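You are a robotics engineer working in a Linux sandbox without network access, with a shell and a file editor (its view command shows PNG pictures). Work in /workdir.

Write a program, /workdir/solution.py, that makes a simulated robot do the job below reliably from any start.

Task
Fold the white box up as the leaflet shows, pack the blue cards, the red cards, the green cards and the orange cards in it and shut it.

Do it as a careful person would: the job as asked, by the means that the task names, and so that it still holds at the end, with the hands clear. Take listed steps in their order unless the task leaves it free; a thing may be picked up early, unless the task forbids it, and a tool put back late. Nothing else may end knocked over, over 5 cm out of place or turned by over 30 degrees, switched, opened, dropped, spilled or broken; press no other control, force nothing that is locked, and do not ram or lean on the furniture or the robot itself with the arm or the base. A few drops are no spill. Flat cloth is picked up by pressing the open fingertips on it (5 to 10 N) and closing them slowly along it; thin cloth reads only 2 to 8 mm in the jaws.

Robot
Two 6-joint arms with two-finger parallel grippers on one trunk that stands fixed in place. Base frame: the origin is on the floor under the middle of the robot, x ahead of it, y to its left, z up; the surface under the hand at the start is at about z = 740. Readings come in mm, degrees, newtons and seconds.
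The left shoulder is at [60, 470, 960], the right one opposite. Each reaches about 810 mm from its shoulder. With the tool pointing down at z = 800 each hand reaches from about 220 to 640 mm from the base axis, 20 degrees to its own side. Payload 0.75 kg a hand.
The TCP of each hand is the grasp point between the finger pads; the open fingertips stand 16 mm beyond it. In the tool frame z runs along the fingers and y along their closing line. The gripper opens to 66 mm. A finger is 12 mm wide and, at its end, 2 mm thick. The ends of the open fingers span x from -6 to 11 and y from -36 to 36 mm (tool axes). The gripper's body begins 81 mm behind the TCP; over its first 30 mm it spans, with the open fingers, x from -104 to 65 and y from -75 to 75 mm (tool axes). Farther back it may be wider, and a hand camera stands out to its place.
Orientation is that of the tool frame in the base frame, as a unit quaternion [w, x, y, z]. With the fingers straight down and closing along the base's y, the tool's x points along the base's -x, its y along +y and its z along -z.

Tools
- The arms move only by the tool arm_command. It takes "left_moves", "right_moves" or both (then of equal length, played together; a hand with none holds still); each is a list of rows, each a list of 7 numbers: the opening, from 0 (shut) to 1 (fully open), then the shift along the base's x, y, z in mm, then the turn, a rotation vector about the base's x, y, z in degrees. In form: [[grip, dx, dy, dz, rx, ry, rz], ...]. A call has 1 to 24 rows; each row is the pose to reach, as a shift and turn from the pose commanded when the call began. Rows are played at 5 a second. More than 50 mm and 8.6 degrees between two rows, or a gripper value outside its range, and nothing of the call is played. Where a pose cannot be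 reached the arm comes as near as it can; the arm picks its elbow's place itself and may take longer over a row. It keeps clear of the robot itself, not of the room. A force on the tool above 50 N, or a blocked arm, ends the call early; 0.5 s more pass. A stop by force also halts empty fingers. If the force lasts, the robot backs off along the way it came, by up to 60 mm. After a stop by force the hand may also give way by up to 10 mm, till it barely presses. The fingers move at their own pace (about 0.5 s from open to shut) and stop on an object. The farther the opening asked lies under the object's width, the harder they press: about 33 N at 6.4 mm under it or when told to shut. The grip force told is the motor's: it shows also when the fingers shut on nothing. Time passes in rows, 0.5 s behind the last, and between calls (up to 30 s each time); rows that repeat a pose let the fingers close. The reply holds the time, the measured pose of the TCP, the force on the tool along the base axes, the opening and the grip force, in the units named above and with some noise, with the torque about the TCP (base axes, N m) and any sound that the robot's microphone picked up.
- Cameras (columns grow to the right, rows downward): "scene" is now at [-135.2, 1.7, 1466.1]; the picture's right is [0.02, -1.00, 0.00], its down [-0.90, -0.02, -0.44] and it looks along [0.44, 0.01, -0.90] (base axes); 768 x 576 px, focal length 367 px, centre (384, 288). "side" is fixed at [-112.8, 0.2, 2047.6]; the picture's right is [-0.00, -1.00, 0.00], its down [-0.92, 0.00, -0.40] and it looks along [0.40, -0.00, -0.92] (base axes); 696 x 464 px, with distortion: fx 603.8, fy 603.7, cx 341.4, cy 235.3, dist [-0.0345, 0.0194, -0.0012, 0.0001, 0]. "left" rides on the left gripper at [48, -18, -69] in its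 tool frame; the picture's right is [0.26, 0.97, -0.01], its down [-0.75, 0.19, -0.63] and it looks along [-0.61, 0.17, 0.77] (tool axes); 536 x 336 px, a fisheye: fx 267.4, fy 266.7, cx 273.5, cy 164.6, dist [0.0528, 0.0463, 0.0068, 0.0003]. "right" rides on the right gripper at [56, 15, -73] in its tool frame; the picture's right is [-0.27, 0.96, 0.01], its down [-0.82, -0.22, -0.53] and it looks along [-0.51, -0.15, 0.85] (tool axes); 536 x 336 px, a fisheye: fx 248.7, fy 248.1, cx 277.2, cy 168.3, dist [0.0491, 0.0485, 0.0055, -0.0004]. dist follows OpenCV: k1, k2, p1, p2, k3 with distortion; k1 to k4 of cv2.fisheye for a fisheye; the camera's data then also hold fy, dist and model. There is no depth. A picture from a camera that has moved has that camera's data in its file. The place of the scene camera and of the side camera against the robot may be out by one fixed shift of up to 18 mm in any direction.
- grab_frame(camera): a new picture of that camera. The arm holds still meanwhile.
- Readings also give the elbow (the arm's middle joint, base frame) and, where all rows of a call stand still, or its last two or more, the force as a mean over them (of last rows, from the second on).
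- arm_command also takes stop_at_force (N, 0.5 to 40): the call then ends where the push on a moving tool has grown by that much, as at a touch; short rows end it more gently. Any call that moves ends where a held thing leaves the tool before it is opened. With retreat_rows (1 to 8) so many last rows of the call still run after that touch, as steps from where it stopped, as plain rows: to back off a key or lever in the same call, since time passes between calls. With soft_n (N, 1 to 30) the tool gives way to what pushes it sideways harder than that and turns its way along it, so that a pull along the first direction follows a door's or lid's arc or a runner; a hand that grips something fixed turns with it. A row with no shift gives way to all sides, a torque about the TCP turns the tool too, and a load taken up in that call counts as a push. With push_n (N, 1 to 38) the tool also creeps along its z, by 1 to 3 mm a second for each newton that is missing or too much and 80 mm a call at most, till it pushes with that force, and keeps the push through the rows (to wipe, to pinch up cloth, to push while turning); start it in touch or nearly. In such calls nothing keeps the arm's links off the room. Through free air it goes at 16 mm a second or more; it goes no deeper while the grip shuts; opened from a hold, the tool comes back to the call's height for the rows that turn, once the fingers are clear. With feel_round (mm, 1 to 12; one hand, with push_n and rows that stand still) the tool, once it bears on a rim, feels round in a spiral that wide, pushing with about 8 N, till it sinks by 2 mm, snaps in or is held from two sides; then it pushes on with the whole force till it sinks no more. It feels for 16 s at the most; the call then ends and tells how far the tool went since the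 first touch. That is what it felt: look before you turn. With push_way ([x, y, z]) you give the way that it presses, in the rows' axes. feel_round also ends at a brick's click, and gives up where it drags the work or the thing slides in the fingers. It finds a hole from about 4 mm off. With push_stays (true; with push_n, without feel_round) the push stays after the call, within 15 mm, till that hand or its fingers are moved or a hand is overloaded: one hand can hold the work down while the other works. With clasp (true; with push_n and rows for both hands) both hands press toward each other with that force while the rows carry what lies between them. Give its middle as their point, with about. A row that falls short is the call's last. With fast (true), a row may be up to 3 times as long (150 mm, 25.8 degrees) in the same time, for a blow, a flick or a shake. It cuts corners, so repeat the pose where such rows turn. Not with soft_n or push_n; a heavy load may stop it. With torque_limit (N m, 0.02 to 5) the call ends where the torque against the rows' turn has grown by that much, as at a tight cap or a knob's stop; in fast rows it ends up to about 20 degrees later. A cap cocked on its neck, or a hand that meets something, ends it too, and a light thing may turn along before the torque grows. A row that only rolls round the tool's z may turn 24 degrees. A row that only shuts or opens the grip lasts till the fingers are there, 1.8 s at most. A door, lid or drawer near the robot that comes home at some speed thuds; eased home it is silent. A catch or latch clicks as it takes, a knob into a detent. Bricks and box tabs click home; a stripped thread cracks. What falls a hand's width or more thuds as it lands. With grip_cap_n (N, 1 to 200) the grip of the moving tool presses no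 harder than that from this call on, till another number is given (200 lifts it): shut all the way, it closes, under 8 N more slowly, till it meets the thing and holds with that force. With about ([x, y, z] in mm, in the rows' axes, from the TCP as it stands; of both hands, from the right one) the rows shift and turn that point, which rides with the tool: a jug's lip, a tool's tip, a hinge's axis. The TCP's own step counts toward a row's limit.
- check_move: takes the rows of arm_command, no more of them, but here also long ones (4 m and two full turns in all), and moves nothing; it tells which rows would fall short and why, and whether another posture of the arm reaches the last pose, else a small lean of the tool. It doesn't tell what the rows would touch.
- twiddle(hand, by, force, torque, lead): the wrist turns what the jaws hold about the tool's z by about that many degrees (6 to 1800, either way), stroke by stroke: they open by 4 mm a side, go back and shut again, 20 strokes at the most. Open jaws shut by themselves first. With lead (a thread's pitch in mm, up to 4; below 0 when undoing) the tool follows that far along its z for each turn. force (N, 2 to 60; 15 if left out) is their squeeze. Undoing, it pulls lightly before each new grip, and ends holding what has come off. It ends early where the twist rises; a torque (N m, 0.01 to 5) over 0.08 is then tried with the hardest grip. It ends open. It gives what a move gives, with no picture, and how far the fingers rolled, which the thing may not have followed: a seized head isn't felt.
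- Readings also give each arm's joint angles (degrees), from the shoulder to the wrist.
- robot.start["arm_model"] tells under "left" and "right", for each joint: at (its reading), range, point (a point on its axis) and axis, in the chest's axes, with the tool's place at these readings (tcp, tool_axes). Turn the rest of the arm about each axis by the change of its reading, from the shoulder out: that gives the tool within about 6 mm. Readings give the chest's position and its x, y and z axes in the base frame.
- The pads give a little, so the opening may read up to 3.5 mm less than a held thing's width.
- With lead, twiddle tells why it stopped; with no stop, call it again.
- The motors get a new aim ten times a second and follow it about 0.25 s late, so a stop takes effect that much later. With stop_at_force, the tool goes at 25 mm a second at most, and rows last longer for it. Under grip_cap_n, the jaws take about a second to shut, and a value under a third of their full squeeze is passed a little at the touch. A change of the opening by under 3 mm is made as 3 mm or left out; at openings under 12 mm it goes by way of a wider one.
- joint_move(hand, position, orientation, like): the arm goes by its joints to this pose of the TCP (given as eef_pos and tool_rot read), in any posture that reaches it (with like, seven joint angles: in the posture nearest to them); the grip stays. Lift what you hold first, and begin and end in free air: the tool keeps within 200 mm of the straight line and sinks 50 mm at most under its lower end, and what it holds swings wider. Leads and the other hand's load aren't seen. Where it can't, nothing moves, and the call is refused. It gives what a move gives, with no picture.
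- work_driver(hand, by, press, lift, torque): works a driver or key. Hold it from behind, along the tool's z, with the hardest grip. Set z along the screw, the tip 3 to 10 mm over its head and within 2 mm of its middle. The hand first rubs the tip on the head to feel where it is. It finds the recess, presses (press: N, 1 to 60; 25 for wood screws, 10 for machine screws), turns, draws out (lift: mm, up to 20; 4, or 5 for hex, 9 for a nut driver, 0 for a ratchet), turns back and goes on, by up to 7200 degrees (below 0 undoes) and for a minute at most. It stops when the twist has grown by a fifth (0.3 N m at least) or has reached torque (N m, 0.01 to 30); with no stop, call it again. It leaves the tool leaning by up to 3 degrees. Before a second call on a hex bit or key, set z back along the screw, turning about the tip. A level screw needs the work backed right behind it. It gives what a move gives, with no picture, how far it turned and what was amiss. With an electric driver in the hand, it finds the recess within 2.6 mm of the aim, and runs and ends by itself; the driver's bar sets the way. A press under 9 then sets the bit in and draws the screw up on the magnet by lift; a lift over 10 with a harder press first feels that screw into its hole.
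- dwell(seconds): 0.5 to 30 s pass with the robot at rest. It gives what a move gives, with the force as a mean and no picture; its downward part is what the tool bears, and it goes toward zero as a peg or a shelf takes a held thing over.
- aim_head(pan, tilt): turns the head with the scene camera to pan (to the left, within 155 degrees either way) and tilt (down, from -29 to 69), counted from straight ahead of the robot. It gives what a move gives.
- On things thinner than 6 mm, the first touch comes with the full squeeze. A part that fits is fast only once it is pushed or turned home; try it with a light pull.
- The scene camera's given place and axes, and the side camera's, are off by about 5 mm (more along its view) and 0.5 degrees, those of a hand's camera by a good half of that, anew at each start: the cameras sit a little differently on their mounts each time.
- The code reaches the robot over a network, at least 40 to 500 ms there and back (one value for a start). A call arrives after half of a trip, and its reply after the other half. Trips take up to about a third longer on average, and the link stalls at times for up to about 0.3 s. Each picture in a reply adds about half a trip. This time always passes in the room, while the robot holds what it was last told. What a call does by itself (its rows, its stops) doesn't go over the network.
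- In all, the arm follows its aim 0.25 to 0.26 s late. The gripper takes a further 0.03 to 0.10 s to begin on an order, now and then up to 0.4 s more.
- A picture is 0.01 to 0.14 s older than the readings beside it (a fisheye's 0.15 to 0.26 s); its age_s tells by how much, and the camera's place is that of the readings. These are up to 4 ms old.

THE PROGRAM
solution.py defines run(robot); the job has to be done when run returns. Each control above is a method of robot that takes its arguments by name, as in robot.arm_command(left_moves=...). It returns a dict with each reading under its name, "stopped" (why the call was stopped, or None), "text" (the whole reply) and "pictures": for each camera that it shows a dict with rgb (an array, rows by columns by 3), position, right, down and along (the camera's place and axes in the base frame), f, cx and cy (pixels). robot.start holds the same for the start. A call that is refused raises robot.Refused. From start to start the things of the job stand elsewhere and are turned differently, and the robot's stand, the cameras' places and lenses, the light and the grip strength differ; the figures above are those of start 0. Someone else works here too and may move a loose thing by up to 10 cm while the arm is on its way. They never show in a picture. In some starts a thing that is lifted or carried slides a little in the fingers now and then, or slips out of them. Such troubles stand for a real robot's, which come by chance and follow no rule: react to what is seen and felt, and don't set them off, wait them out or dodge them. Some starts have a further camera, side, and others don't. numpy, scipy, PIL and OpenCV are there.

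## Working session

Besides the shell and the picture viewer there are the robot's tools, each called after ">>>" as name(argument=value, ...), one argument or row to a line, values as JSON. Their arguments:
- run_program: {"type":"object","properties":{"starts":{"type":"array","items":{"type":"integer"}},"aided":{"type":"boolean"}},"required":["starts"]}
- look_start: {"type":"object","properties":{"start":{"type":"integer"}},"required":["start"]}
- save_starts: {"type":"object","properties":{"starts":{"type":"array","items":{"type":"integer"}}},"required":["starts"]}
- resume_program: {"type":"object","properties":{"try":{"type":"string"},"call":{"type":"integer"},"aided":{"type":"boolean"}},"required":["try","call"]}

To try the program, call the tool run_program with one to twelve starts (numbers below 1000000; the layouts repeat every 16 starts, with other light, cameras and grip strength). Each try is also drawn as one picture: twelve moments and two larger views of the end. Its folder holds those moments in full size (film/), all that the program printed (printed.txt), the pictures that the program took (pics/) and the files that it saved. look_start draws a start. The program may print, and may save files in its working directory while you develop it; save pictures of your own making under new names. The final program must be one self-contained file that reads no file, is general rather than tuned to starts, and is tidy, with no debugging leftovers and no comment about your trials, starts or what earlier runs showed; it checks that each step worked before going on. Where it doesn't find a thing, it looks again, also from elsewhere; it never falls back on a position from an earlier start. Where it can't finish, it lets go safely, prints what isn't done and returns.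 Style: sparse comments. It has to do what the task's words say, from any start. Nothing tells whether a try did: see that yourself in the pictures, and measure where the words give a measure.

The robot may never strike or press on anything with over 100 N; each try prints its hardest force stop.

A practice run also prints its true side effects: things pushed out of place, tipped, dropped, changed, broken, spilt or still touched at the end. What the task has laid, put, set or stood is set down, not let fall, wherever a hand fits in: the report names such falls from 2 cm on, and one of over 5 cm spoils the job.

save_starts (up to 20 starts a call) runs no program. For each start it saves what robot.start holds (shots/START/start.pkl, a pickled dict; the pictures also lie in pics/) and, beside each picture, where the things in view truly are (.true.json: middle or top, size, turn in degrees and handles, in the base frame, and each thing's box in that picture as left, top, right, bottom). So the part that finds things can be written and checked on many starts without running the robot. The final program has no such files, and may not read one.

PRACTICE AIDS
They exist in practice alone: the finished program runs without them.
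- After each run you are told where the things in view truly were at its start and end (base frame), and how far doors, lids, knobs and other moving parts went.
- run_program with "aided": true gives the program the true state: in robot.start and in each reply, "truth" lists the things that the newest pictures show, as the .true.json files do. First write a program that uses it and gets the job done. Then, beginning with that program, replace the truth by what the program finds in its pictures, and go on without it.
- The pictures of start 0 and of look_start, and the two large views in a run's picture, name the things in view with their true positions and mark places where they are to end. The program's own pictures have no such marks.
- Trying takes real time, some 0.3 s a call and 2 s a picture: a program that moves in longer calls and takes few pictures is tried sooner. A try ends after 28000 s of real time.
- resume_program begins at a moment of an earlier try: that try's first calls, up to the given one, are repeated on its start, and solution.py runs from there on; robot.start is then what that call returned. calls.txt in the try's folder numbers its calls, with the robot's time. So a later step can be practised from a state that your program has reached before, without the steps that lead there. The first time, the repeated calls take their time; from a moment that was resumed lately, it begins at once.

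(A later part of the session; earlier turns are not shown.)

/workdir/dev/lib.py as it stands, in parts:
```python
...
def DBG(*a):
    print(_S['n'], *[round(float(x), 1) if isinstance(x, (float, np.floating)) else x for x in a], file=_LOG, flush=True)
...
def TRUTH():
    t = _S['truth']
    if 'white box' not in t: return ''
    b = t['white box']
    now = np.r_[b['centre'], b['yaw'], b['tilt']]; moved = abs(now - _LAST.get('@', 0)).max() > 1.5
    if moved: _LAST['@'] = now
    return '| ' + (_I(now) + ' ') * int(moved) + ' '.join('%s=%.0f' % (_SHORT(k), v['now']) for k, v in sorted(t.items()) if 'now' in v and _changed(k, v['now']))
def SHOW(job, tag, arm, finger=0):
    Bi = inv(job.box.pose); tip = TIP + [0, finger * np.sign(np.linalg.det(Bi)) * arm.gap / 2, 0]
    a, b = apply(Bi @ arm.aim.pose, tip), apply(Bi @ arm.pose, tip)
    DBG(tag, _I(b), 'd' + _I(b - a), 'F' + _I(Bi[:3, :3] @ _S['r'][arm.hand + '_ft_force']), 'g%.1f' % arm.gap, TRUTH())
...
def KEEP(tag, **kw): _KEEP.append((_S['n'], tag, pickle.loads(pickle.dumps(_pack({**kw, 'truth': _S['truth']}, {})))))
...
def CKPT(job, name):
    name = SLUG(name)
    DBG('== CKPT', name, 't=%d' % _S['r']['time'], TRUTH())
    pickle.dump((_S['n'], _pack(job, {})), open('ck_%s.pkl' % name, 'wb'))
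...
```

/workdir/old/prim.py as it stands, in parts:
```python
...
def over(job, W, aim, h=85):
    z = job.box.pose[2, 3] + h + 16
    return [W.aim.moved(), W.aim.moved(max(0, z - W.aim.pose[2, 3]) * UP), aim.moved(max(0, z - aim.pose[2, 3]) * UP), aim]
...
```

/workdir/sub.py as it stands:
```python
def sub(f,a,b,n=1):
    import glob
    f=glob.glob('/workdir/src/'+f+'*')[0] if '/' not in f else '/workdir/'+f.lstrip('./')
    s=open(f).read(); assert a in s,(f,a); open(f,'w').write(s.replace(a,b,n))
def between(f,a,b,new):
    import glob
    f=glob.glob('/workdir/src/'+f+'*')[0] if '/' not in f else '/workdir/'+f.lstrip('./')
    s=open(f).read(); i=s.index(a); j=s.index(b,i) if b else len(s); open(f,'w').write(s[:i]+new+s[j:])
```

```bash
cd /workdir && PYTHONPATH=. python3 -c "
from sub import *
sub('e_','''Gets a fingertip under a panel's edge, which is raised or overhangs, and turns it over.''','''Breaks a panel's crease, gets a fingertip under its edge and turns it over.''')" && ./build && awk 'length>100{print FNR}' solution.py; grep -c "DBG\|SHOW\|KEEP\|CKPT\|TRUTH" solution.py; cp solution.py final_085.py
```

```text
0
```

>>> run_program(
  starts=[208,209,210,211,212,213,214,215,216,217,218,219],
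)

```text
start 208: the program ran to its end; ended at 1351 s after 627 calls; force stops 0; side effects: none; picture: runs/085_start208/film.png
truly, at the start (base frame, mm): white box middle [396.0, -119.0, 742.0], turned -13.0 degrees; blue cards middle [296.0, -354.0, 750.0], turned 15.0 degrees; white box inside top [396.0, -117.0, 743.0], turned -13.0 degrees; red cards middle [373.0, 264.0, 750.0], turned -36.0 degrees; green cards middle [515.0, -391.0, 750.0], turned -160.0 degrees; orange cards middle [445.0, 348.0, 750.0], turned 169.0 degrees; white box left lid wing middle [327.0, 114.0, 742.0], turned to 0.0 degrees (shut 90.0, open 0.0); white box inner wall middle [358.0, -276.0, 742.0], turned to -0.0 degrees (shut 90.0, open 0.0); white box wall top middle [365.0, -250.0, 742.0], turned to -0.0 degrees (shut 90.0, open 0.0); white box right front ear middle [498.0, -254.0, 742.0], turned to -0.0 degrees (shut 90.0, open 0.0); white box front wall middle [371.0, -222.0, 742.0], turned to -0.0 degrees (shut 90.0, open 0.0); white box lid middle [444.0, 83.0, 742.0], turned to 0.0 degrees (shut 90.0, open 0.0); white box left back ear middle [293.0, 14.0, 742.0], turned to 0.0 degrees (shut 90.0, open 0.0); white box lid flap middle [466.0, 177.0, 742.0], turned to 0.0 degrees (shut 90.0, open 0.0); white box back wall middle [420.0, -16.0, 742.0], turned to -0.0 degrees (shut 90.0, open 0.0); white box right side middle [523.0, -149.0, 742.0], turned to 0.0 degrees (shut 90.0, open 0.0)
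truly, at the end (base frame, mm): white box middle [401.0, -32.0, 742.0], turned -1.0 degrees; blue cards middle [359.0, -31.0, 753.0], turned -91.0 degrees; white box inside top [401.0, -30.0, 743.0], turned -1.0 degrees; red cards middle [440.0, -24.0, 753.0], turned 91.0 degrees; green cards middle [442.0, -25.0, 772.0], turned 89.0 degrees; orange cards middle [360.0, -24.0, 772.0], turned -90.0 degrees; white box left front ear middle [323.0, -109.0, 767.0], turned to 89.6 degrees (shut 90.0, open 0.0); white box wall top middle [400.0, -111.0, 791.0], turned to 87.4 degrees (shut 90.0, open 0.0); white box front wall middle [400.0, -114.0, 767.0], turned to 89.4 degrees (shut 90.0, open 0.0); white box inner wall middle [400.0, -107.0, 767.0], turned to 91.8 degrees (shut 90.0, open 0.0); white box lid flap middle [400.0, -102.0, 769.0], turned to 86.4 degrees (shut 90.0, open 0.0); white box left back ear middle [323.0, 48.0, 766.0], turned to 89.4 degrees (shut 90.0, open 0.0); white box right front ear middle [477.0, -112.0, 767.0], turned to 89.6 degrees (shut 90.0, open 0.0); white box left side middle [295.0, -30.0, 767.0], turned to 89.7 degrees (shut 90.0, open 0.0); white box back wall middle [403.0, 51.0, 767.0], turned to 87.5 degrees (shut 90.0, open 0.0); white box left lid wing middle [300.0, -26.0, 771.0], turned to 91.8 degrees (shut 90.0, open 0.0)
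truly, parts that move: white box left lid wing turns from 90 (shut) to 0 (open) degrees: 0 at the start, 0 to 172 on the way, 91.8 at the end; white box inner wall turns from 90 (shut) to 0 (open) degrees: -0 at the start, -0 to 112.7 on the way, 91.8 at the end; white box wall top turns from 90 (shut) to 0 (open) degrees: -0 at the start, -0 to 157.5 on the way, 87.4 at the end; white box right front ear turns from 90 (shut) to 0 (open) degrees: -0 at the start, -1.2 to 172 on the way, 89.6 at the end; white box front wall turns from 90 (shut) to 0 (open) degrees: -0 at the start, -0 to 91.6 on the way, 89.4 at the end; white box lid turns from 90 (shut) to 0 (open) degrees: 0 at the start, -4.6 to 93.3 on the way, 93.3 at the end; white box left back ear turns from 90 (shut) to 0 (open) degrees: 0 at the start, -12.6 to 172 on the way, 89.4 at the end; white box lid flap turns from 90 (shut) to 0 (open) degrees: 0 at the start, 0 to 121.1 on the way, 86.4 at the end
packing the orange cards: a finger landed on the orange cards
packing the orange cards: the orange cards slipped out of the fingers
packing the orange cards: a finger landed on the orange cards
packing the orange cards: a finger landed on the orange cards

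start 209: the program ran to its end; ended at 1159 s after 520 calls; force stops 0; side effects: none; picture: runs/085_start209/film.png
truly, at the start (base frame, mm): white box middle [463.0, -113.0, 746.0], turned 6.0 degrees; blue cards middle [418.0, 276.0, 753.0], turned -55.0 degrees; white box inside top [463.0, -112.0, 748.0], turned 6.0 degrees; red cards middle [442.0, -388.0, 753.0], turned 84.0 degrees; green cards middle [610.0, 339.0, 753.0], turned -167.0 degrees; orange cards middle [533.0, -365.0, 753.0], turned -89.0 degrees; white box left front ear middle [344.0, -234.0, 746.0], turned to -0.0 degrees (shut 90.0, open 0.0); white box left side middle [333.0, -127.0, 746.0], turned to 0.0 degrees (shut 90.0, open 0.0); white box front wall middle [474.0, -219.0, 746.0], turned to -0.0 degrees (shut 90.0, open 0.0); white box wall top middle [477.0, -247.0, 746.0], turned to -0.0 degrees (shut 90.0, open 0.0); white box inner wall middle [480.0, -274.0, 746.0], turned to -0.0 degrees (shut 90.0, open 0.0); white box left back ear middle [322.0, -22.0, 746.0], turned to 0.0 degrees (shut 90.0, open 0.0); white box left lid wing middle [320.0, 83.0, 746.0], turned to 0.0 degrees (shut 90.0, open 0.0); white box back wall middle [452.0, -8.0, 746.0], turned to -0.0 degrees (shut 90.0, open 0.0); white box right front ear middle [605.0, -206.0, 746.0], turned to -0.0 degrees (shut 90.0, open 0.0); white box right side middle [593.0, -99.0, 746.0], turned to 0.0 degrees (shut 90.0, open 0.0)
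truly, at the end (base frame, mm): white box middle [403.0, -27.0, 746.0], turned 0.0 degrees; blue cards middle [362.0, -18.0, 756.0], turned 90.0 degrees; white box inside top [403.0, -26.0, 748.0], turned 0.0 degrees; green cards middle [444.0, -18.0, 773.0], turned 91.0 degrees; orange cards middle [361.0, -23.0, 773.0], turned 90.0 degrees; white box left front ear middle [326.0, -106.0, 771.0], turned to 89.6 degrees (shut 90.0, open 0.0); white box wall top middle [403.0, -106.0, 795.0], turned to 84.9 degrees (shut 90.0, open 0.0); white box front wall middle [403.0, -109.0, 771.0], turned to 89.4 degrees (shut 90.0, open 0.0); white box inner wall middle [403.0, -102.0, 772.0], turned to 94.2 degrees (shut 90.0, open 0.0); white box lid flap middle [403.0, -98.0, 771.0], turned to 85.8 degrees (shut 90.0, open 0.0); white box left back ear middle [324.0, 51.0, 771.0], turned to 89.4 degrees (shut 90.0, open 0.0); white box right front ear middle [480.0, -106.0, 771.0], turned to 89.6 degrees (shut 90.0, open 0.0); white box left side middle [296.0, -27.0, 771.0], turned to 89.6 degrees (shut 90.0, open 0.0); white box left lid wing middle [301.0, -23.0, 774.0], turned to 91.6 degrees (shut 90.0, open 0.0); white box back wall middle [403.0, 55.0, 771.0], turned to 87.5 degrees (shut 90.0, open 0.0); white box lid middle [403.0, -20.0, 793.0], turned to 93.9 degrees (shut 90.0, open 0.0)
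truly, parts that move: white box left front ear turns from 90 (shut) to 0 (open) degrees: -0 at the start, -11.2 to 172 on the way, 89.6 at the end; white box left side turns from 90 (shut) to 0 (open) degrees: 0 at the start, 0 to 141.1 on the way, 89.6 at the end; white box front wall turns from 90 (shut) to 0 (open) degrees: -0 at the start, -0 to 91.5 on the way, 89.4 at the end; white box wall top turns from 90 (shut) to 0 (open) degrees: -0 at the start, -0 to 154.5 on the way, 84.9 at the end; white box inner wall turns from 90 (shut) to 0 (open) degrees: -0 at the start, -0 to 107.9 on the way, 94.2 at the end; white box left back ear turns from 90 (shut) to 0 (open) degrees: 0 at the start, -13.7 to 172 on the way, 89.4 at the end; white box left lid wing turns from 90 (shut) to 0 (open) degrees: 0 at the start, -1.2 to 172 on the way, 91.6 at the end; white box back wall turns from 90 (shut) to 0 (open) degrees: -0 at the start, -0.6 to 90.6 on the way, 87.5 at the end

start 210: the program ran to its end; ended at 1161 s after 573 calls; force stops 0; side effects: none; picture: runs/085_start210/film.png
truly, at the start (base frame, mm): white box middle [397.0, -72.0, 749.0], turned 14.0 degrees; blue cards middle [385.0, -375.0, 757.0], turned 126.0 degrees; white box inside top [397.0, -70.0, 750.0], turned 14.0 degrees; red cards middle [650.0, -229.0, 757.0], turned 118.0 degrees; green cards middle [271.0, 359.0, 757.0], turned -46.0 degrees; orange cards middle [431.0, 387.0, 757.0], turned -110.0 degrees; white box lid middle [346.0, 129.0, 749.0], turned to 0.0 degrees (shut 90.0, open 0.0); white box back wall middle [371.0, 31.0, 749.0], turned to -0.0 degrees (shut 90.0, open 0.0); white box left lid wing middle [228.0, 102.0, 749.0], turned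 to 0.0 degrees (shut 90.0, open 0.0); white box lid flap middle [322.0, 222.0, 749.0], turned to 0.0 degrees (shut 90.0, open 0.0); white box right lid wing middle [462.0, 162.0, 749.0], turned to 0.0 degrees (shut 90.0, open 0.0); white box left back ear middle [244.0, -2.0, 749.0], turned to 0.0 degrees (shut 90.0, open 0.0); white box left side middle [270.0, -104.0, 749.0], turned to 0.0 degrees (shut 90.0, open 0.0); white box right back ear middle [498.0, 63.0, 749.0], turned to 0.0 degrees (shut 90.0, open 0.0); white box left front ear middle [296.0, -208.0, 749.0], turned to -0.0 degrees (shut 90.0, open 0.0); white box front wall middle [423.0, -175.0, 749.0], turned to -0.0 degrees (shut 90.0, open 0.0)
truly, at the end (base frame, mm): white box middle [405.0, -28.0, 749.0], turned -1.0 degrees; blue cards middle [363.0, -24.0, 760.0], turned 89.0 degrees; white box inside top [405.0, -27.0, 750.0], turned -1.0 degrees; red cards middle [443.0, -24.0, 760.0], turned -90.0 degrees; green cards middle [444.0, -18.0, 778.0], turned 89.0 degrees; orange cards middle [362.0, -19.0, 778.0], turned -91.0 degrees; white box left front ear middle [327.0, -106.0, 773.0], turned to 89.6 degrees (shut 90.0, open 0.0); white box wall top middle [404.0, -107.0, 798.0], turned to 85.7 degrees (shut 90.0, open 0.0); white box front wall middle [404.0, -110.0, 774.0], turned to 89.4 degrees (shut 90.0, open 0.0); white box inner wall middle [404.0, -103.0, 774.0], turned to 93.4 degrees (shut 90.0, open 0.0); white box lid flap middle [404.0, -99.0, 773.0], turned to 85.7 degrees (shut 90.0, open 0.0); white box left back ear middle [327.0, 51.0, 773.0], turned to 89.4 degrees (shut 90.0, open 0.0); white box right front ear middle [482.0, -108.0, 774.0], turned to 89.6 degrees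 (shut 90.0, open 0.0); white box left side middle [298.0, -27.0, 774.0], turned to 90.1 degrees (shut 90.0, open 0.0); white box left lid wing middle [303.0, -23.0, 777.0], turned to 90.0 degrees (shut 90.0, open 0.0); white box back wall middle [406.0, 54.0, 774.0], turned to 87.5 degrees (shut 90.0, open 0.0)
truly, parts that move: white box lid turns from 90 (shut) to 0 (open) degrees: 0 at the start, -4.3 to 94 on the way, 94 at the end; white box back wall turns from 90 (shut) to 0 (open) degrees: -0 at the start, -1.8 to 90.5 on the way, 87.5 at the end; white box left lid wing turns from 90 (shut) to 0 (open) degrees: 0 at the start, 0 to 172 on the way, 90 at the end; white box lid flap turns from 90 (shut) to 0 (open) degrees: 0 at the start, 0 to 124.5 on the way, 85.7 at the end; white box right lid wing turns from 90 (shut) to 0 (open) degrees: 0 at the start, 0 to 172 on the way, 89.9 at the end; white box left back ear turns from 90 (shut) to 0 (open) degrees: 0 at the start, -11.9 to 172 on the way, 89.4 at the end; white box left side turns from 90 (shut) to 0 (open) degrees: 0 at the start, 0 to 140.6 on the way, 90.1 at the end; white box right back ear turns from 90 (shut) to 0 (open) degrees: 0 at the start, -7.8 to 172 on the way, 89.6 at the end

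start 211: the program ran to its end; ended at 1311 s after 563 calls; force stops 0; side effects: none; picture: runs/085_start211/film.png
truly, at the start (base frame, mm): white box middle [355.0, -21.0, 732.0], turned 6.0 degrees; blue cards middle [334.0, -354.0, 740.0], turned 179.0 degrees; white box inside top [355.0, -19.0, 733.0], turned 6.0 degrees; red cards middle [536.0, -380.0, 740.0], turned -41.0 degrees; green cards middle [339.0, 376.0, 740.0], turned -173.0 degrees; orange cards middle [569.0, 236.0, 740.0], turned -164.0 degrees; white box inner wall middle [373.0, -182.0, 732.0], turned to -0.0 degrees (shut 90.0, open 0.0); white box wall top middle [370.0, -154.0, 732.0], turned to -0.0 degrees (shut 90.0, open 0.0); white box front wall middle [367.0, -127.0, 732.0], turned to -0.0 degrees (shut 90.0, open 0.0); white box back wall middle [343.0, 84.0, 732.0], turned to -0.0 degrees (shut 90.0, open 0.0); white box lid middle [332.0, 185.0, 732.0], turned to 0.0 degrees (shut 90.0, open 0.0); white box left front ear middle [237.0, -142.0, 732.0], turned to -0.0 degrees (shut 90.0, open 0.0); white box right front ear middle [497.0, -113.0, 732.0], turned to -0.0 degrees (shut 90.0, open 0.0); white box left lid wing middle [212.0, 175.0, 732.0], turned to 0.0 degrees (shut 90.0, open 0.0); white box left back ear middle [213.0, 69.0, 732.0], turned to 0.0 degrees (shut 90.0, open 0.0); white box right lid wing middle [452.0, 201.0, 732.0], turned to 0.0 degrees (shut 90.0, open 0.0)
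truly, at the end (base frame, mm): white box middle [400.0, -25.0, 732.0], turned -2.0 degrees; blue cards middle [357.0, -16.0, 743.0], turned 87.0 degrees; white box inside top [400.0, -23.0, 733.0], turned -2.0 degrees; red cards middle [437.0, -19.0, 743.0], turned 87.0 degrees; green cards middle [438.0, -16.0, 761.0], turned -93.0 degrees; orange cards middle [358.0, -11.0, 761.0], turned 87.0 degrees; white box left front ear middle [320.0, -100.0, 757.0], turned to 89.6 degrees (shut 90.0, open 0.0); white box wall top middle [397.0, -103.0, 781.0], turned to 88.2 degrees (shut 90.0, open 0.0); white box front wall middle [397.0, -107.0, 756.0], turned to 89.4 degrees (shut 90.0, open 0.0); white box inner wall middle [397.0, -100.0, 757.0], turned to 90.9 degrees (shut 90.0, open 0.0); white box lid flap middle [397.0, -95.0, 758.0], turned to 86.2 degrees (shut 90.0, open 0.0); white box left back ear middle [325.0, 57.0, 756.0], turned to 89.4 degrees (shut 90.0, open 0.0); white box right front ear middle [474.0, -107.0, 757.0], turned to 89.6 degrees (shut 90.0, open 0.0); white box back wall middle [404.0, 58.0, 756.0], turned to 87.5 degrees (shut 90.0, open 0.0); white box left side middle [294.0, -20.0, 756.0], turned to 89.6 degrees (shut 90.0, open 0.0); white box left lid wing middle [299.0, -16.0, 760.0], turned to 91.8 degrees (shut 90.0, open 0.0)
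truly, parts that move: white box inner wall turns from 90 (shut) to 0 (open) degrees: -0 at the start, -0 to 103.5 on the way, 90.9 at the end; white box wall top turns from 90 (shut) to 0 (open) degrees: -0 at the start, -0 to 157.9 on the way, 88.2 at the end; white box front wall turns from 90 (shut) to 0 (open) degrees: -0 at the start, -0 to 91.5 on the way, 89.4 at the end; white box back wall turns from 90 (shut) to 0 (open) degrees: -0 at the start, -0.8 to 90.6 on the way, 87.5 at the end; white box lid turns from 90 (shut) to 0 (open) degrees: 0 at the start, -1.7 to 93.5 on the way, 93.5 at the end; white box left front ear turns from 90 (shut) to 0 (open) degrees: -0 at the start, -6.9 to 172 on the way, 89.6 at the end; white box right front ear turns from 90 (shut) to 0 (open) degrees: -0 at the start, -0.4 to 172 on the way, 89.6 at the end; white box left lid wing turns from 90 (shut) to 0 (open) degrees: 0 at the start, 0 to 172 on the way, 91.8 at the end

start 212: the program ran to its end; ended at 1234 s after 631 calls; force stops 0; side effects: none; picture: runs/085_start212/film.png
truly, at the start (base frame, mm): white box middle [426.0, 64.0, 740.0], turned 176.0 degrees; blue cards middle [304.0, -374.0, 748.0], turned 161.0 degrees; white box inside top [426.0, 63.0, 742.0], turned 176.0 degrees; red cards middle [570.0, 404.0, 748.0], turned -108.0 degrees; green cards middle [307.0, 354.0, 748.0], turned -109.0 degrees; orange cards middle [437.0, -316.0, 748.0], turned -20.0 degrees; white box wall top middle [435.0, 198.0, 740.0], turned to -0.0 degrees (shut 90.0, open 0.0); white box right front ear middle [303.0, 181.0, 740.0], turned to -0.0 degrees (shut 90.0, open 0.0); white box front wall middle [434.0, 170.0, 740.0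], turned to -0.0 degrees (shut 90.0, open 0.0); white box inner wall middle [437.0, 225.0, 740.0], turned to -0.0 degrees (shut 90.0, open 0.0); white box right side middle [295.0, 73.0, 740.0], turned to 0.0 degrees (shut 90.0, open 0.0); white box left front ear middle [564.0, 162.0, 740.0], turned to -0.0 degrees (shut 90.0, open 0.0); white box right lid wing middle [291.0, -137.0, 740.0], turned to 0.0 degrees (shut 90.0, open 0.0); white box right back ear middle [288.0, -32.0, 740.0], turned to 0.0 degrees (shut 90.0, open 0.0); white box left side middle [557.0, 55.0, 740.0], turned to 0.0 degrees (shut 90.0, open 0.0); white box back wall middle [419.0, -42.0, 740.0], turned to -0.0 degrees (shut 90.0, open 0.0)
truly, at the end (base frame, mm): white box middle [402.0, 28.0, 740.0], turned 180.0 degrees; blue cards middle [360.0, 20.0, 751.0], turned 90.0 degrees; white box inside top [402.0, 27.0, 742.0], turned 180.0 degrees; red cards middle [443.0, 23.0, 751.0], turned 91.0 degrees; green cards middle [440.0, 22.0, 768.0], turned 90.0 degrees; orange cards middle [358.0, 19.0, 768.0], turned -90.0 degrees; white box right front ear middle [326.0, 107.0, 765.0], turned to 89.6 degrees (shut 90.0, open 0.0); white box wall top middle [403.0, 107.0, 790.0], turned to 85.8 degrees (shut 90.0, open 0.0); white box front wall middle [403.0, 110.0, 765.0], turned to 89.4 degrees (shut 90.0, open 0.0); white box inner wall middle [403.0, 103.0, 766.0], turned to 93.3 degrees (shut 90.0, open 0.0); white box lid flap middle [403.0, 99.0, 767.0], turned to 86.2 degrees (shut 90.0, open 0.0); white box right back ear middle [323.0, -49.0, 765.0], turned to 89.4 degrees (shut 90.0, open 0.0); white box left front ear middle [481.0, 106.0, 765.0], turned to 89.6 degrees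 (shut 90.0, open 0.0); white box back wall middle [402.0, -54.0, 765.0], turned to 87.5 degrees (shut 90.0, open 0.0); white box right side middle [296.0, 29.0, 765.0], turned to 90.2 degrees (shut 90.0, open 0.0); white box right lid wing middle [301.0, 25.0, 769.0], turned to 90.4 degrees (shut 90.0, open 0.0)
truly, parts that move: white box wall top turns from 90 (shut) to 0 (open) degrees: -0 at the start, -0 to 157.5 on the way, 85.8 at the end; white box right front ear turns from 90 (shut) to 0 (open) degrees: -0 at the start, -15.9 to 172 on the way, 89.6 at the end; white box front wall turns from 90 (shut) to 0 (open) degrees: -0 at the start, -0 to 91.5 on the way, 89.4 at the end; white box inner wall turns from 90 (shut) to 0 (open) degrees: -0 at the start, -1 to 114.4 on the way, 93.3 at the end; white box right side turns from 90 (shut) to 0 (open) degrees: 0 at the start, 0 to 142.1 on the way, 90.2 at the end; white box left front ear turns from 90 (shut) to 0 (open) degrees: -0 at the start, -0 to 172 on the way, 89.6 at the end; white box right lid wing turns from 90 (shut) to 0 (open) degrees: 0 at the start, 0 to 172 on the way, 90.4 at the end; white box right back ear turns from 90 (shut) to 0 (open) degrees: 0 at the start, -15.9 to 172 on the way, 89.4 at the end
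packing the green cards: the green cards slipped out of the fingers

start 213: the program ran to its end; ended at 1106 s after 559 calls; force stops 0; side effects: none; picture: runs/085_start213/film.png
truly, at the start (base frame, mm): white box middle [432.0, -111.0, 732.0], turned 2.0 degrees; blue cards middle [328.0, 316.0, 739.0], turned -85.0 degrees; white box inside top [432.0, -109.0, 733.0], turned 2.0 degrees; red cards middle [560.0, -346.0, 739.0], turned -24.0 degrees; green cards middle [459.0, 366.0, 739.0], turned 69.0 degrees; orange cards middle [374.0, -366.0, 739.0], turned 114.0 degrees; white box left lid wing middle [303.0, 94.0, 732.0], turned to 0.0 degrees (shut 90.0, open 0.0); white box lid middle [424.0, 96.0, 732.0], turned to 0.0 degrees (shut 90.0, open 0.0); white box left front ear middle [305.0, -224.0, 732.0], turned to -0.0 degrees (shut 90.0, open 0.0); white box lid flap middle [420.0, 192.0, 732.0], turned to 0.0 degrees (shut 90.0, open 0.0); white box left back ear middle [297.0, -11.0, 732.0], turned to 0.0 degrees (shut 90.0, open 0.0); white box front wall middle [436.0, -217.0, 732.0], turned to -0.0 degrees (shut 90.0, open 0.0); white box wall top middle [437.0, -245.0, 732.0], turned to -0.0 degrees (shut 90.0, open 0.0); white box inner wall middle [438.0, -272.0, 732.0], turned to -0.0 degrees (shut 90.0, open 0.0); white box back wall middle [428.0, -5.0, 732.0], turned to -0.0 degrees (shut 90.0, open 0.0); white box left side middle [301.0, -116.0, 732.0], turned to 0.0 degrees (shut 90.0, open 0.0)
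truly, at the end (base frame, mm): white box middle [404.0, -31.0, 732.0], turned 0.0 degrees; blue cards middle [362.0, -22.0, 742.0], turned 90.0 degrees; white box inside top [404.0, -29.0, 733.0], turned 0.0 degrees; red cards middle [444.0, -27.0, 742.0], turned 89.0 degrees; green cards middle [443.0, -24.0, 759.0], turned 89.0 degrees; orange cards middle [361.0, -27.0, 759.0], turned -90.0 degrees; white box left front ear middle [326.0, -109.0, 757.0], turned to 89.6 degrees (shut 90.0, open 0.0); white box wall top middle [404.0, -109.0, 781.0], turned to 83.6 degrees (shut 90.0, open 0.0); white box front wall middle [404.0, -113.0, 757.0], turned to 89.5 degrees (shut 90.0, open 0.0); white box inner wall middle [404.0, -106.0, 758.0], turned to 96.0 degrees (shut 90.0, open 0.0); white box lid flap middle [404.0, -101.0, 758.0], turned to 86.4 degrees (shut 90.0, open 0.0); white box left back ear middle [325.0, 48.0, 757.0], turned to 90.3 degrees (shut 90.0, open 0.0); white box right front ear middle [482.0, -109.0, 757.0], turned to 89.6 degrees (shut 90.0, open 0.0); white box left side middle [297.0, -30.0, 757.0], turned to 89.3 degrees (shut 90.0, open 0.0); white box left lid wing middle [302.0, -27.0, 761.0], turned to 90.2 degrees (shut 90.0, open 0.0); white box back wall middle [405.0, 52.0, 757.0], turned to 87.9 degrees (shut 90.0, open 0.0)
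truly, parts that move: white box left lid wing turns from 90 (shut) to 0 (open) degrees: 0 at the start, 0 to 172 on the way, 90.2 at the end; white box lid turns from 90 (shut) to 0 (open) degrees: 0 at the start, -3.7 to 92.9 on the way, 92.9 at the end; white box left front ear turns from 90 (shut) to 0 (open) degrees: -0 at the start, -5.2 to 172 on the way, 89.6 at the end; white box lid flap turns from 90 (shut) to 0 (open) degrees: 0 at the start, 0 to 123.6 on the way, 86.4 at the end; white box left back ear turns from 90 (shut) to 0 (open) degrees: 0 at the start, -14 to 172 on the way, 90.3 at the end; white box front wall turns from 90 (shut) to 0 (open) degrees: -0 at the start, -0 to 91.5 on the way, 89.5 at the end; white box wall top turns from 90 (shut) to 0 (open) degrees: -0 at the start, -0 to 154.8 on the way, 83.6 at the end; white box inner wall turns from 90 (shut) to 0 (open) degrees: -0 at the start, -0 to 111.6 on the way, 96 at the end

start 214: the program ran to its end; ended at 1178 s after 541 calls; force stops 0; side effects: none; picture: runs/085_start214/film.png
truly, at the start (base frame, mm): white box middle [486.0, -121.0, 745.0], turned 8.0 degrees; blue cards middle [617.0, -347.0, 754.0], turned 105.0 degrees; white box inside top [485.0, -119.0, 747.0], turned 8.0 degrees; red cards middle [426.0, -471.0, 754.0], turned 65.0 degrees; green cards middle [419.0, 417.0, 754.0], turned -64.0 degrees; orange cards middle [379.0, 284.0, 754.0], turned 67.0 degrees; white box left lid wing middle [338.0, 72.0, 745.0], turned to 0.0 degrees (shut 90.0, open 0.0); white box left front ear middle [370.0, -245.0, 745.0], turned to -0.0 degrees (shut 90.0, open 0.0); white box front wall middle [500.0, -226.0, 745.0], turned to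 -0.0 degrees (shut 90.0, open 0.0); white box left side middle [356.0, -138.0, 745.0], turned to 0.0 degrees (shut 90.0, open 0.0); white box lid middle [458.0, 85.0, 745.0], turned to 0.0 degrees (shut 90.0, open 0.0); white box wall top middle [504.0, -254.0, 745.0], turned to -0.0 degrees (shut 90.0, open 0.0); white box lid flap middle [445.0, 181.0, 745.0], turned to 0.0 degrees (shut 90.0, open 0.0); white box inner wall middle [507.0, -281.0, 745.0], turned to -0.0 degrees (shut 90.0, open 0.0); white box left back ear middle [342.0, -33.0, 745.0], turned to 0.0 degrees (shut 90.0, open 0.0); white box back wall middle [471.0, -15.0, 745.0], turned to -0.0 degrees (shut 90.0, open 0.0)
truly, at the end (base frame, mm): white box middle [401.0, -34.0, 745.0], turned -2.0 degrees; blue cards middle [357.0, -30.0, 757.0], turned -92.0 degrees; white box inside top [401.0, -33.0, 747.0], turned -2.0 degrees; green cards middle [439.0, -24.0, 776.0], turned 87.0 degrees; orange cards middle [360.0, -20.0, 776.0], turned -93.0 degrees; white box left front ear middle [321.0, -110.0, 770.0], turned to 89.6 degrees (shut 90.0, open 0.0); white box wall top middle [398.0, -113.0, 794.0], turned to 90.6 degrees (shut 90.0, open 0.0); white box front wall middle [398.0, -116.0, 770.0], turned to 89.4 degrees (shut 90.0, open 0.0); white box inner wall middle [398.0, -109.0, 770.0], turned to 88.5 degrees (shut 90.0, open 0.0); white box lid flap middle [398.0, -104.0, 768.0], turned to 85.0 degrees (shut 90.0, open 0.0); white box left back ear middle [326.0, 47.0, 770.0], turned to 89.5 degrees (shut 90.0, open 0.0); white box right front ear middle [475.0, -116.0, 770.0], turned to 89.6 degrees (shut 90.0, open 0.0); white box left side middle [295.0, -30.0, 770.0], turned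 to 90.5 degrees (shut 90.0, open 0.0); white box left lid wing middle [300.0, -26.0, 772.0], turned to 91.5 degrees (shut 90.0, open 0.0); white box back wall middle [405.0, 48.0, 770.0], turned to 87.6 degrees (shut 90.0, open 0.0); white box lid middle [402.0, -27.0, 791.0], turned to 94.7 degrees (shut 90.0, open 0.0)
truly, parts that move: white box left lid wing turns from 90 (shut) to 0 (open) degrees: 0 at the start, -0.1 to 172 on the way, 91.5 at the end; white box left front ear turns from 90 (shut) to 0 (open) degrees: -0 at the start, -8.5 to 172 on the way, 89.6 at the end; white box front wall turns from 90 (shut) to 0 (open) degrees: -0 at the start, -0 to 91.5 on the way, 89.4 at the end; white box left side turns from 90 (shut) to 0 (open) degrees: 0 at the start, 0 to 139.2 on the way, 90.5 at the end; white box lid turns from 90 (shut) to 0 (open) degrees: 0 at the start, -3.5 to 94.7 on the way, 94.7 at the end; white box wall top turns from 90 (shut) to 0 (open) degrees: -0 at the start, -0 to 157.6 on the way, 90.6 at the end; white box lid flap turns from 90 (shut) to 0 (open) degrees: 0 at the start, 0 to 117.4 on the way, 85 at the end; white box inner wall turns from 90 (shut) to 0 (open) degrees: -0 at the start, -0 to 112.3 on the way, 88.5 at the end

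start 215: the program ran to its end; ended at 1142 s after 588 calls; force stops 0; side effects: none; picture: runs/085_start215/film.png
truly, at the start (base frame, mm): white box middle [490.0, -18.0, 747.0], turned -3.0 degrees; blue cards middle [533.0, 363.0, 755.0], turned 50.0 degrees; white box inside top [490.0, -16.0, 748.0], turned -3.0 degrees; red cards middle [523.0, -344.0, 755.0], turned -115.0 degrees; green cards middle [405.0, 371.0, 755.0], turned -165.0 degrees; orange cards middle [331.0, -349.0, 755.0], turned 101.0 degrees; white box left front ear middle [354.0, -119.0, 747.0], turned to -0.0 degrees (shut 90.0, open 0.0); white box inner wall middle [482.0, -179.0, 747.0], turned to -0.0 degrees (shut 90.0, open 0.0); white box wall top middle [483.0, -152.0, 747.0], turned to -0.0 degrees (shut 90.0, open 0.0); white box front wall middle [485.0, -124.0, 747.0], turned to -0.0 degrees (shut 90.0, open 0.0); white box left side middle [359.0, -11.0, 747.0], turned to 0.0 degrees (shut 90.0, open 0.0); white box right front ear middle [615.0, -132.0, 747.0], turned to -0.0 degrees (shut 90.0, open 0.0); white box left back ear middle [365.0, 94.0, 747.0], turned to 0.0 degrees (shut 90.0, open 0.0); white box left lid wing middle [380.0, 198.0, 747.0], turned to 0.0 degrees (shut 90.0, open 0.0); white box right side middle [621.0, -24.0, 747.0], turned to 0.0 degrees (shut 90.0, open 0.0); white box back wall middle [495.0, 88.0, 747.0], turned to -0.0 degrees (shut 90.0, open 0.0)
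truly, at the end (base frame, mm): white box middle [405.0, -26.0, 747.0], turned 0.0 degrees; blue cards middle [365.0, -17.0, 758.0], turned -91.0 degrees; white box inside top [405.0, -24.0, 748.0], turned 0.0 degrees; red cards middle [445.0, -23.0, 758.0], turned 89.0 degrees; green cards middle [444.0, -21.0, 776.0], turned -90.0 degrees; orange cards middle [363.0, -22.0, 776.0], turned -89.0 degrees; white box left front ear middle [328.0, -105.0, 772.0], turned to 89.6 degrees (shut 90.0, open 0.0); white box wall top middle [405.0, -105.0, 796.0], turned to 86.3 degrees (shut 90.0, open 0.0); white box front wall middle [405.0, -108.0, 772.0], turned to 89.4 degrees (shut 90.0, open 0.0); white box inner wall middle [405.0, -101.0, 772.0], turned to 93.1 degrees (shut 90.0, open 0.0); white box lid flap middle [405.0, -97.0, 773.0], turned to 87.0 degrees (shut 90.0, open 0.0); white box left back ear middle [326.0, 52.0, 772.0], turned to 90.6 degrees (shut 90.0, open 0.0); white box right front ear middle [483.0, -104.0, 772.0], turned to 89.6 degrees (shut 90.0, open 0.0); white box back wall middle [405.0, 56.0, 772.0], turned to 88.4 degrees (shut 90.0, open 0.0); white box left side middle [299.0, -26.0, 772.0], turned to 89.3 degrees (shut 90.0, open 0.0); white box left lid wing middle [304.0, -23.0, 776.0], turned to 91.1 degrees (shut 90.0, open 0.0)
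truly, parts that move: white box left front ear turns from 90 (shut) to 0 (open) degrees: -0 at the start, -9.7 to 172 on the way, 89.6 at the end; white box inner wall turns from 90 (shut) to 0 (open) degrees: -0 at the start, -0 to 109.3 on the way, 93.1 at the end; white box wall top turns from 90 (shut) to 0 (open) degrees: -0 at the start, -0 to 158.1 on the way, 86.3 at the end; white box front wall turns from 90 (shut) to 0 (open) degrees: -0 at the start, -0 to 91.5 on the way, 89.4 at the end; white box left side turns from 90 (shut) to 0 (open) degrees: 0 at the start, 0 to 140.4 on the way, 89.3 at the end; white box right front ear turns from 90 (shut) to 0 (open) degrees: -0 at the start, -0 to 172 on the way, 89.6 at the end; white box left back ear turns from 90 (shut) to 0 (open) degrees: 0 at the start, -12.9 to 172 on the way, 90.6 at the end; white box left lid wing turns from 90 (shut) to 0 (open) degrees: 0 at the start, 0 to 172 on the way, 91.1 at the end

start 216: the program ran to its end; ended at 1243 s after 559 calls; force stops 0; side effects: none; picture: runs/085_start216/film.png
truly, at the start (base frame, mm): white box middle [478.0, -23.0, 750.0], turned 19.0 degrees; blue cards middle [368.0, 361.0, 758.0], turned -49.0 degrees; white box inside top [477.0, -22.0, 752.0], turned 19.0 degrees; red cards middle [499.0, 390.0, 758.0], turned 26.0 degrees; green cards middle [380.0, -296.0, 758.0], turned 159.0 degrees; orange cards middle [551.0, -263.0, 758.0], turned 110.0 degrees; white box left front ear middle [389.0, -168.0, 750.0], turned to -0.0 degrees (shut 90.0, open 0.0); white box left side middle [354.0, -67.0, 750.0], turned to 0.0 degrees (shut 90.0, open 0.0); white box lid flap middle [378.0, 264.0, 750.0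], turned to 0.0 degrees (shut 90.0, open 0.0); white box wall top middle [522.0, -150.0, 750.0], turned to -0.0 degrees (shut 90.0, open 0.0); white box front wall middle [513.0, -124.0, 750.0], turned to -0.0 degrees (shut 90.0, open 0.0); white box lid middle [410.0, 172.0, 750.0], turned to 0.0 degrees (shut 90.0, open 0.0); white box inner wall middle [531.0, -176.0, 750.0], turned to -0.0 degrees (shut 90.0, open 0.0); white box left lid wing middle [295.0, 136.0, 750.0], turned to 0.0 degrees (shut 90.0, open 0.0); white box back wall middle [443.0, 77.0, 750.0], turned to -0.0 degrees (shut 90.0, open 0.0); white box right lid wing middle [523.0, 215.0, 750.0], turned to 0.0 degrees (shut 90.0, open 0.0)
truly, at the end (base frame, mm): white box middle [411.0, -31.0, 750.0], turned -1.0 degrees; blue cards middle [372.0, -22.0, 761.0], turned -91.0 degrees; white box inside top [411.0, -29.0, 752.0], turned -1.0 degrees; red cards middle [449.0, -23.0, 761.0], turned 88.0 degrees; green cards middle [452.0, -28.0, 778.0], turned 89.0 degrees; orange cards middle [372.0, -21.0, 778.0], turned 89.0 degrees; white box left front ear middle [333.0, -108.0, 775.0], turned to 89.6 degrees (shut 90.0, open 0.0); white box wall top middle [410.0, -109.0, 799.0], turned to 90.0 degrees (shut 90.0, open 0.0); white box front wall middle [410.0, -113.0, 775.0], turned to 89.4 degrees (shut 90.0, open 0.0); white box inner wall middle [410.0, -105.0, 775.0], turned to 89.2 degrees (shut 90.0, open 0.0); white box lid flap middle [410.0, -101.0, 774.0], turned to 85.5 degrees (shut 90.0, open 0.0); white box left back ear middle [334.0, 49.0, 775.0], turned to 89.5 degrees (shut 90.0, open 0.0); white box right front ear middle [488.0, -110.0, 775.0], turned to 89.6 degrees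 (shut 90.0, open 0.0); white box left side middle [305.0, -29.0, 775.0], turned to 90.4 degrees (shut 90.0, open 0.0); white box left lid wing middle [310.0, -25.0, 778.0], turned to 91.4 degrees (shut 90.0, open 0.0); white box back wall middle [413.0, 52.0, 775.0], turned to 87.6 degrees (shut 90.0, open 0.0)
truly, parts that move: white box left front ear turns from 90 (shut) to 0 (open) degrees: -0 at the start, -16.9 to 172 on the way, 89.6 at the end; white box left side turns from 90 (shut) to 0 (open) degrees: 0 at the start, 0 to 142.7 on the way, 90.4 at the end; white box lid flap turns from 90 (shut) to 0 (open) degrees: 0 at the start, 0 to 122.9 on the way, 85.5 at the end; white box wall top turns from 90 (shut) to 0 (open) degrees: -0 at the start, -0 to 157.4 on the way, 90 at the end; white box front wall turns from 90 (shut) to 0 (open) degrees: -0 at the start, -0 to 91.5 on the way, 89.4 at the end; white box lid turns from 90 (shut) to 0 (open) degrees: 0 at the start, -4.3 to 94.2 on the way, 94.2 at the end; white box inner wall turns from 90 (shut) to 0 (open) degrees: -0 at the start, -0 to 110.1 on the way, 89.2 at the end; white box left lid wing turns from 90 (shut) to 0 (open) degrees: 0 at the start, 0 to 172 on the way, 91.4 at the end
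laying the box ready: the orange cards were moved

start 217: the program ran to its end; ended at 1265 s after 592 calls; force stops 0; side effects: none; picture: runs/085_start217/film.png
truly, at the start (base frame, mm): white box middle [420.0, -64.0, 745.0], turned -14.0 degrees; blue cards middle [456.0, -349.0, 752.0], turned -167.0 degrees; white box inside top [420.0, -62.0, 746.0], turned -14.0 degrees; red cards middle [527.0, 320.0, 752.0], turned -91.0 degrees; green cards middle [413.0, 316.0, 752.0], turned -129.0 degrees; orange cards middle [293.0, -338.0, 752.0], turned -112.0 degrees; white box left back ear middle [319.0, 71.0, 745.0], turned to 0.0 degrees (shut 90.0, open 0.0); white box left lid wing middle [355.0, 170.0, 745.0], turned to 0.0 degrees (shut 90.0, open 0.0); white box back wall middle [446.0, 39.0, 745.0], turned to -0.0 degrees (shut 90.0, open 0.0); white box left side middle [293.0, -31.0, 745.0], turned to 0.0 degrees (shut 90.0, open 0.0); white box lid middle [471.0, 137.0, 745.0], turned to 0.0 degrees (shut 90.0, open 0.0); white box left front ear middle [267.0, -136.0, 745.0], turned to -0.0 degrees (shut 90.0, open 0.0); white box front wall middle [394.0, -167.0, 745.0], turned to -0.0 degrees (shut 90.0, open 0.0); white box wall top middle [387.0, -194.0, 745.0], turned to -0.0 degrees (shut 90.0, open 0.0); white box inner wall middle [380.0, -220.0, 745.0], turned to -0.0 degrees (shut 90.0, open 0.0); white box lid flap middle [495.0, 231.0, 745.0], turned to 0.0 degrees (shut 90.0, open 0.0)
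truly, at the end (base frame, mm): white box middle [399.0, -25.0, 745.0], turned 0.0 degrees; blue cards middle [361.0, -19.0, 755.0], turned 90.0 degrees; white box inside top [399.0, -23.0, 746.0], turned 0.0 degrees; red cards middle [441.0, -19.0, 755.0], turned 91.0 degrees; green cards middle [439.0, -18.0, 772.0], turned -91.0 degrees; orange cards middle [357.0, -23.0, 772.0], turned 90.0 degrees; white box left front ear middle [322.0, -103.0, 769.0], turned to 89.6 degrees (shut 90.0, open 0.0); white box wall top middle [399.0, -104.0, 794.0], turned to 85.1 degrees (shut 90.0, open 0.0); white box front wall middle [399.0, -107.0, 770.0], turned to 89.4 degrees (shut 90.0, open 0.0); white box inner wall middle [399.0, -100.0, 771.0], turned to 94.0 degrees (shut 90.0, open 0.0); white box lid flap middle [399.0, -95.0, 772.0], turned to 86.4 degrees (shut 90.0, open 0.0); white box left back ear middle [320.0, 53.0, 769.0], turned to 89.5 degrees (shut 90.0, open 0.0); white box back wall middle [399.0, 58.0, 770.0], turned to 87.5 degrees (shut 90.0, open 0.0); white box right front ear middle [476.0, -104.0, 770.0], turned to 89.6 degrees (shut 90.0, open 0.0); white box left side middle [293.0, -25.0, 770.0], turned to 90.6 degrees (shut 90.0, open 0.0); white box left lid wing middle [297.0, -21.0, 774.0], turned to 90.9 degrees (shut 90.0, open 0.0)
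truly, parts that move: white box left back ear turns from 90 (shut) to 0 (open) degrees: 0 at the start, -11.7 to 172 on the way, 89.5 at the end; white box left lid wing turns from 90 (shut) to 0 (open) degrees: 0 at the start, 0 to 172 on the way, 90.9 at the end; white box back wall turns from 90 (shut) to 0 (open) degrees: -0 at the start, -8.9 to 90.6 on the way, 87.5 at the end; white box left side turns from 90 (shut) to 0 (open) degrees: 0 at the start, 0 to 140.8 on the way, 90.6 at the end; white box lid turns from 90 (shut) to 0 (open) degrees: 0 at the start, -3.7 to 93.3 on the way, 93.3 at the end; white box left front ear turns from 90 (shut) to 0 (open) degrees: -0 at the start, -11.7 to 172 on the way, 89.6 at the end; white box front wall turns from 90 (shut) to 0 (open) degrees: -0 at the start, -0 to 91.6 on the way, 89.4 at the end; white box wall top turns from 90 (shut) to 0 (open) degrees: -0 at the start, -0.1 to 157.8 on the way, 85.1 at the end

start 218: the program ran to its end; ended at 1305 s after 585 calls; force stops 0; side effects: none; picture: runs/085_start218/film.png
truly, at the start (base frame, mm): white box middle [457.0, -26.0, 741.0], turned -6.0 degrees; blue cards middle [320.0, 466.0, 747.0], turned 177.0 degrees; white box inside top [457.0, -24.0, 742.0], turned -6.0 degrees; red cards middle [404.0, -343.0, 747.0], turned 112.0 degrees; green cards middle [333.0, 378.0, 747.0], turned -19.0 degrees; orange cards middle [633.0, -312.0, 747.0], turned -35.0 degrees; white box lid middle [479.0, 181.0, 741.0], turned to 0.0 degrees (shut 90.0, open 0.0); white box left front ear middle [315.0, -118.0, 741.0], turned to -0.0 degrees (shut 90.0, open 0.0); white box lid flap middle [490.0, 277.0, 741.0], turned to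 0.0 degrees (shut 90.0, open 0.0); white box left lid wing middle [360.0, 197.0, 741.0], turned to 0.0 degrees (shut 90.0, open 0.0); white box left side middle [327.0, -12.0, 741.0], turned to 0.0 degrees (shut 90.0, open 0.0); white box front wall middle [446.0, -131.0, 741.0], turned to -0.0 degrees (shut 90.0, open 0.0); white box wall top middle [443.0, -159.0, 741.0], turned to -0.0 degrees (shut 90.0, open 0.0); white box inner wall middle [440.0, -186.0, 741.0], turned to -0.0 degrees (shut 90.0, open 0.0); white box back wall middle [469.0, 80.0, 741.0], turned to -0.0 degrees (shut 90.0, open 0.0); white box left back ear middle [338.0, 94.0, 741.0], turned to 0.0 degrees (shut 90.0, open 0.0)
truly, at the end (base frame, mm): white box middle [403.0, -31.0, 741.0], turned -1.0 degrees; blue cards middle [363.0, -19.0, 750.0], turned -92.0 degrees; white box inside top [403.0, -29.0, 742.0], turned -1.0 degrees; red cards middle [440.0, -25.0, 750.0], turned -90.0 degrees; green cards middle [440.0, -25.0, 767.0], turned 88.0 degrees; orange cards middle [362.0, -25.0, 767.0], turned 88.0 degrees; white box left front ear middle [325.0, -107.0, 765.0], turned to 89.6 degrees (shut 90.0, open 0.0); white box wall top middle [402.0, -109.0, 790.0], turned to 85.0 degrees (shut 90.0, open 0.0); white box front wall middle [401.0, -113.0, 765.0], turned to 89.4 degrees (shut 90.0, open 0.0); white box inner wall middle [402.0, -105.0, 766.0], turned to 94.1 degrees (shut 90.0, open 0.0); white box lid flap middle [402.0, -101.0, 765.0], turned to 85.6 degrees (shut 90.0, open 0.0); white box left back ear middle [326.0, 49.0, 765.0], turned to 89.7 degrees (shut 90.0, open 0.0); white box right front ear middle [479.0, -111.0, 765.0], turned to 89.6 degrees (shut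 90.0, open 0.0); white box back wall middle [405.0, 52.0, 765.0], turned to 87.6 degrees (shut 90.0, open 0.0); white box left side middle [297.0, -28.0, 765.0], turned to 90.6 degrees (shut 90.0, open 0.0); white box left lid wing middle [302.0, -24.0, 768.0], turned to 91.4 degrees (shut 90.0, open 0.0)
truly, parts that move: white box lid turns from 90 (shut) to 0 (open) degrees: 0 at the start, -4.5 to 94.1 on the way, 94.1 at the end; white box left front ear turns from 90 (shut) to 0 (open) degrees: -0 at the start, -12.5 to 172 on the way, 89.6 at the end; white box lid flap turns from 90 (shut) to 0 (open) degrees: 0 at the start, 0 to 122.6 on the way, 85.6 at the end; white box left lid wing turns from 90 (shut) to 0 (open) degrees: 0 at the start, 0 to 172 on the way, 91.4 at the end; white box left side turns from 90 (shut) to 0 (open) degrees: 0 at the start, -3.2 to 140.7 on the way, 90.6 at the end; white box front wall turns from 90 (shut) to 0 (open) degrees: -0 at the start, -0 to 91.4 on the way, 89.4 at the end; white box wall top turns from 90 (shut) to 0 (open) degrees: -0 at the start, -0 to 156.9 on the way, 85 at the end; white box inner wall turns from 90 (shut) to 0 (open) degrees: -0 at the start, -0 to 117.1 on the way, 94.1 at the end

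start 219: the program ran to its end; ended at 1184 s after 588 calls; force stops 0; side effects: none; picture: runs/085_start219/film.png
truly, at the start (base frame, mm): white box middle [444.0, -25.0, 751.0], turned -9.0 degrees; blue cards middle [711.0, 284.0, 759.0], turned -15.0 degrees; white box inside top [445.0, -23.0, 753.0], turned -9.0 degrees; red cards middle [461.0, -294.0, 759.0], turned -95.0 degrees; green cards middle [335.0, 339.0, 759.0], turned -119.0 degrees; orange cards middle [622.0, -263.0, 759.0], turned 171.0 degrees; white box inner wall middle [418.0, -184.0, 751.0], turned to -0.0 degrees (shut 90.0, open 0.0); white box wall top middle [422.0, -157.0, 751.0], turned to -0.0 degrees (shut 90.0, open 0.0); white box front wall middle [427.0, -130.0, 751.0], turned to -0.0 degrees (shut 90.0, open 0.0); white box left front ear middle [298.0, -110.0, 751.0], turned to -0.0 degrees (shut 90.0, open 0.0); white box left back ear middle [332.0, 101.0, 751.0], turned to 0.0 degrees (shut 90.0, open 0.0); white box left lid wing middle [359.0, 202.0, 751.0], turned to 0.0 degrees (shut 90.0, open 0.0); white box right front ear middle [556.0, -152.0, 751.0], turned to -0.0 degrees (shut 90.0, open 0.0); white box left side middle [315.0, -4.0, 751.0], turned to 0.0 degrees (shut 90.0, open 0.0); white box back wall middle [462.0, 80.0, 751.0], turned to -0.0 degrees (shut 90.0, open 0.0); white box lid middle [478.0, 179.0, 751.0], turned to 0.0 degrees (shut 90.0, open 0.0)
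truly, at the end (base frame, mm): white box middle [407.0, -27.0, 751.0], turned 0.0 degrees; blue cards middle [368.0, -16.0, 762.0], turned -90.0 degrees; white box inside top [407.0, -25.0, 753.0], turned 0.0 degrees; red cards middle [446.0, -24.0, 762.0], turned 90.0 degrees; orange cards middle [362.0, -21.0, 779.0], turned -90.0 degrees; white box left front ear middle [330.0, -105.0, 776.0], turned to 89.6 degrees (shut 90.0, open 0.0); white box wall top middle [407.0, -105.0, 801.0], turned to 82.7 degrees (shut 90.0, open 0.0); white box front wall middle [407.0, -109.0, 776.0], turned to 89.5 degrees (shut 90.0, open 0.0); white box inner wall middle [407.0, -101.0, 777.0], turned to 96.4 degrees (shut 90.0, open 0.0); white box lid flap middle [407.0, -97.0, 776.0], turned to 85.9 degrees (shut 90.0, open 0.0); white box left back ear middle [328.0, 52.0, 776.0], turned to 89.7 degrees (shut 90.0, open 0.0); white box left side middle [301.0, -26.0, 776.0], turned to 89.4 degrees (shut 90.0, open 0.0); white box right front ear middle [485.0, -105.0, 776.0], turned to 89.6 degrees (shut 90.0, open 0.0); white box left lid wing middle [306.0, -22.0, 779.0], turned to 90.4 degrees (shut 90.0, open 0.0); white box back wall middle [408.0, 56.0, 776.0], turned to 87.5 degrees (shut 90.0, open 0.0); white box lid middle [407.0, -20.0, 798.0], turned to 93.8 degrees (shut 90.0, open 0.0)
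truly, parts that move: white box inner wall turns from 90 (shut) to 0 (open) degrees: -0 at the start, -0 to 116.5 on the way, 96.4 at the end; white box wall top turns from 90 (shut) to 0 (open) degrees: -0 at the start, -0 to 157.6 on the way, 82.7 at the end; white box front wall turns from 90 (shut) to 0 (open) degrees: -0 at the start, -0 to 91.5 on the way, 89.5 at the end; white box left front ear turns from 90 (shut) to 0 (open) degrees: -0 at the start, -7.8 to 172 on the way, 89.6 at the end; white box left back ear turns from 90 (shut) to 0 (open) degrees: 0 at the start, -11.3 to 172 on the way, 89.7 at the end; white box left lid wing turns from 90 (shut) to 0 (open) degrees: 0 at the start, -0.1 to 172 on the way, 90.4 at the end; white box right front ear turns from 90 (shut) to 0 (open) degrees: -0 at the start, -1.1 to 172 on the way, 89.6 at the end; white box left side turns from 90 (shut) to 0 (open) degrees: 0 at the start, -2.6 to 139.6 on the way, 89.4 at the end
```

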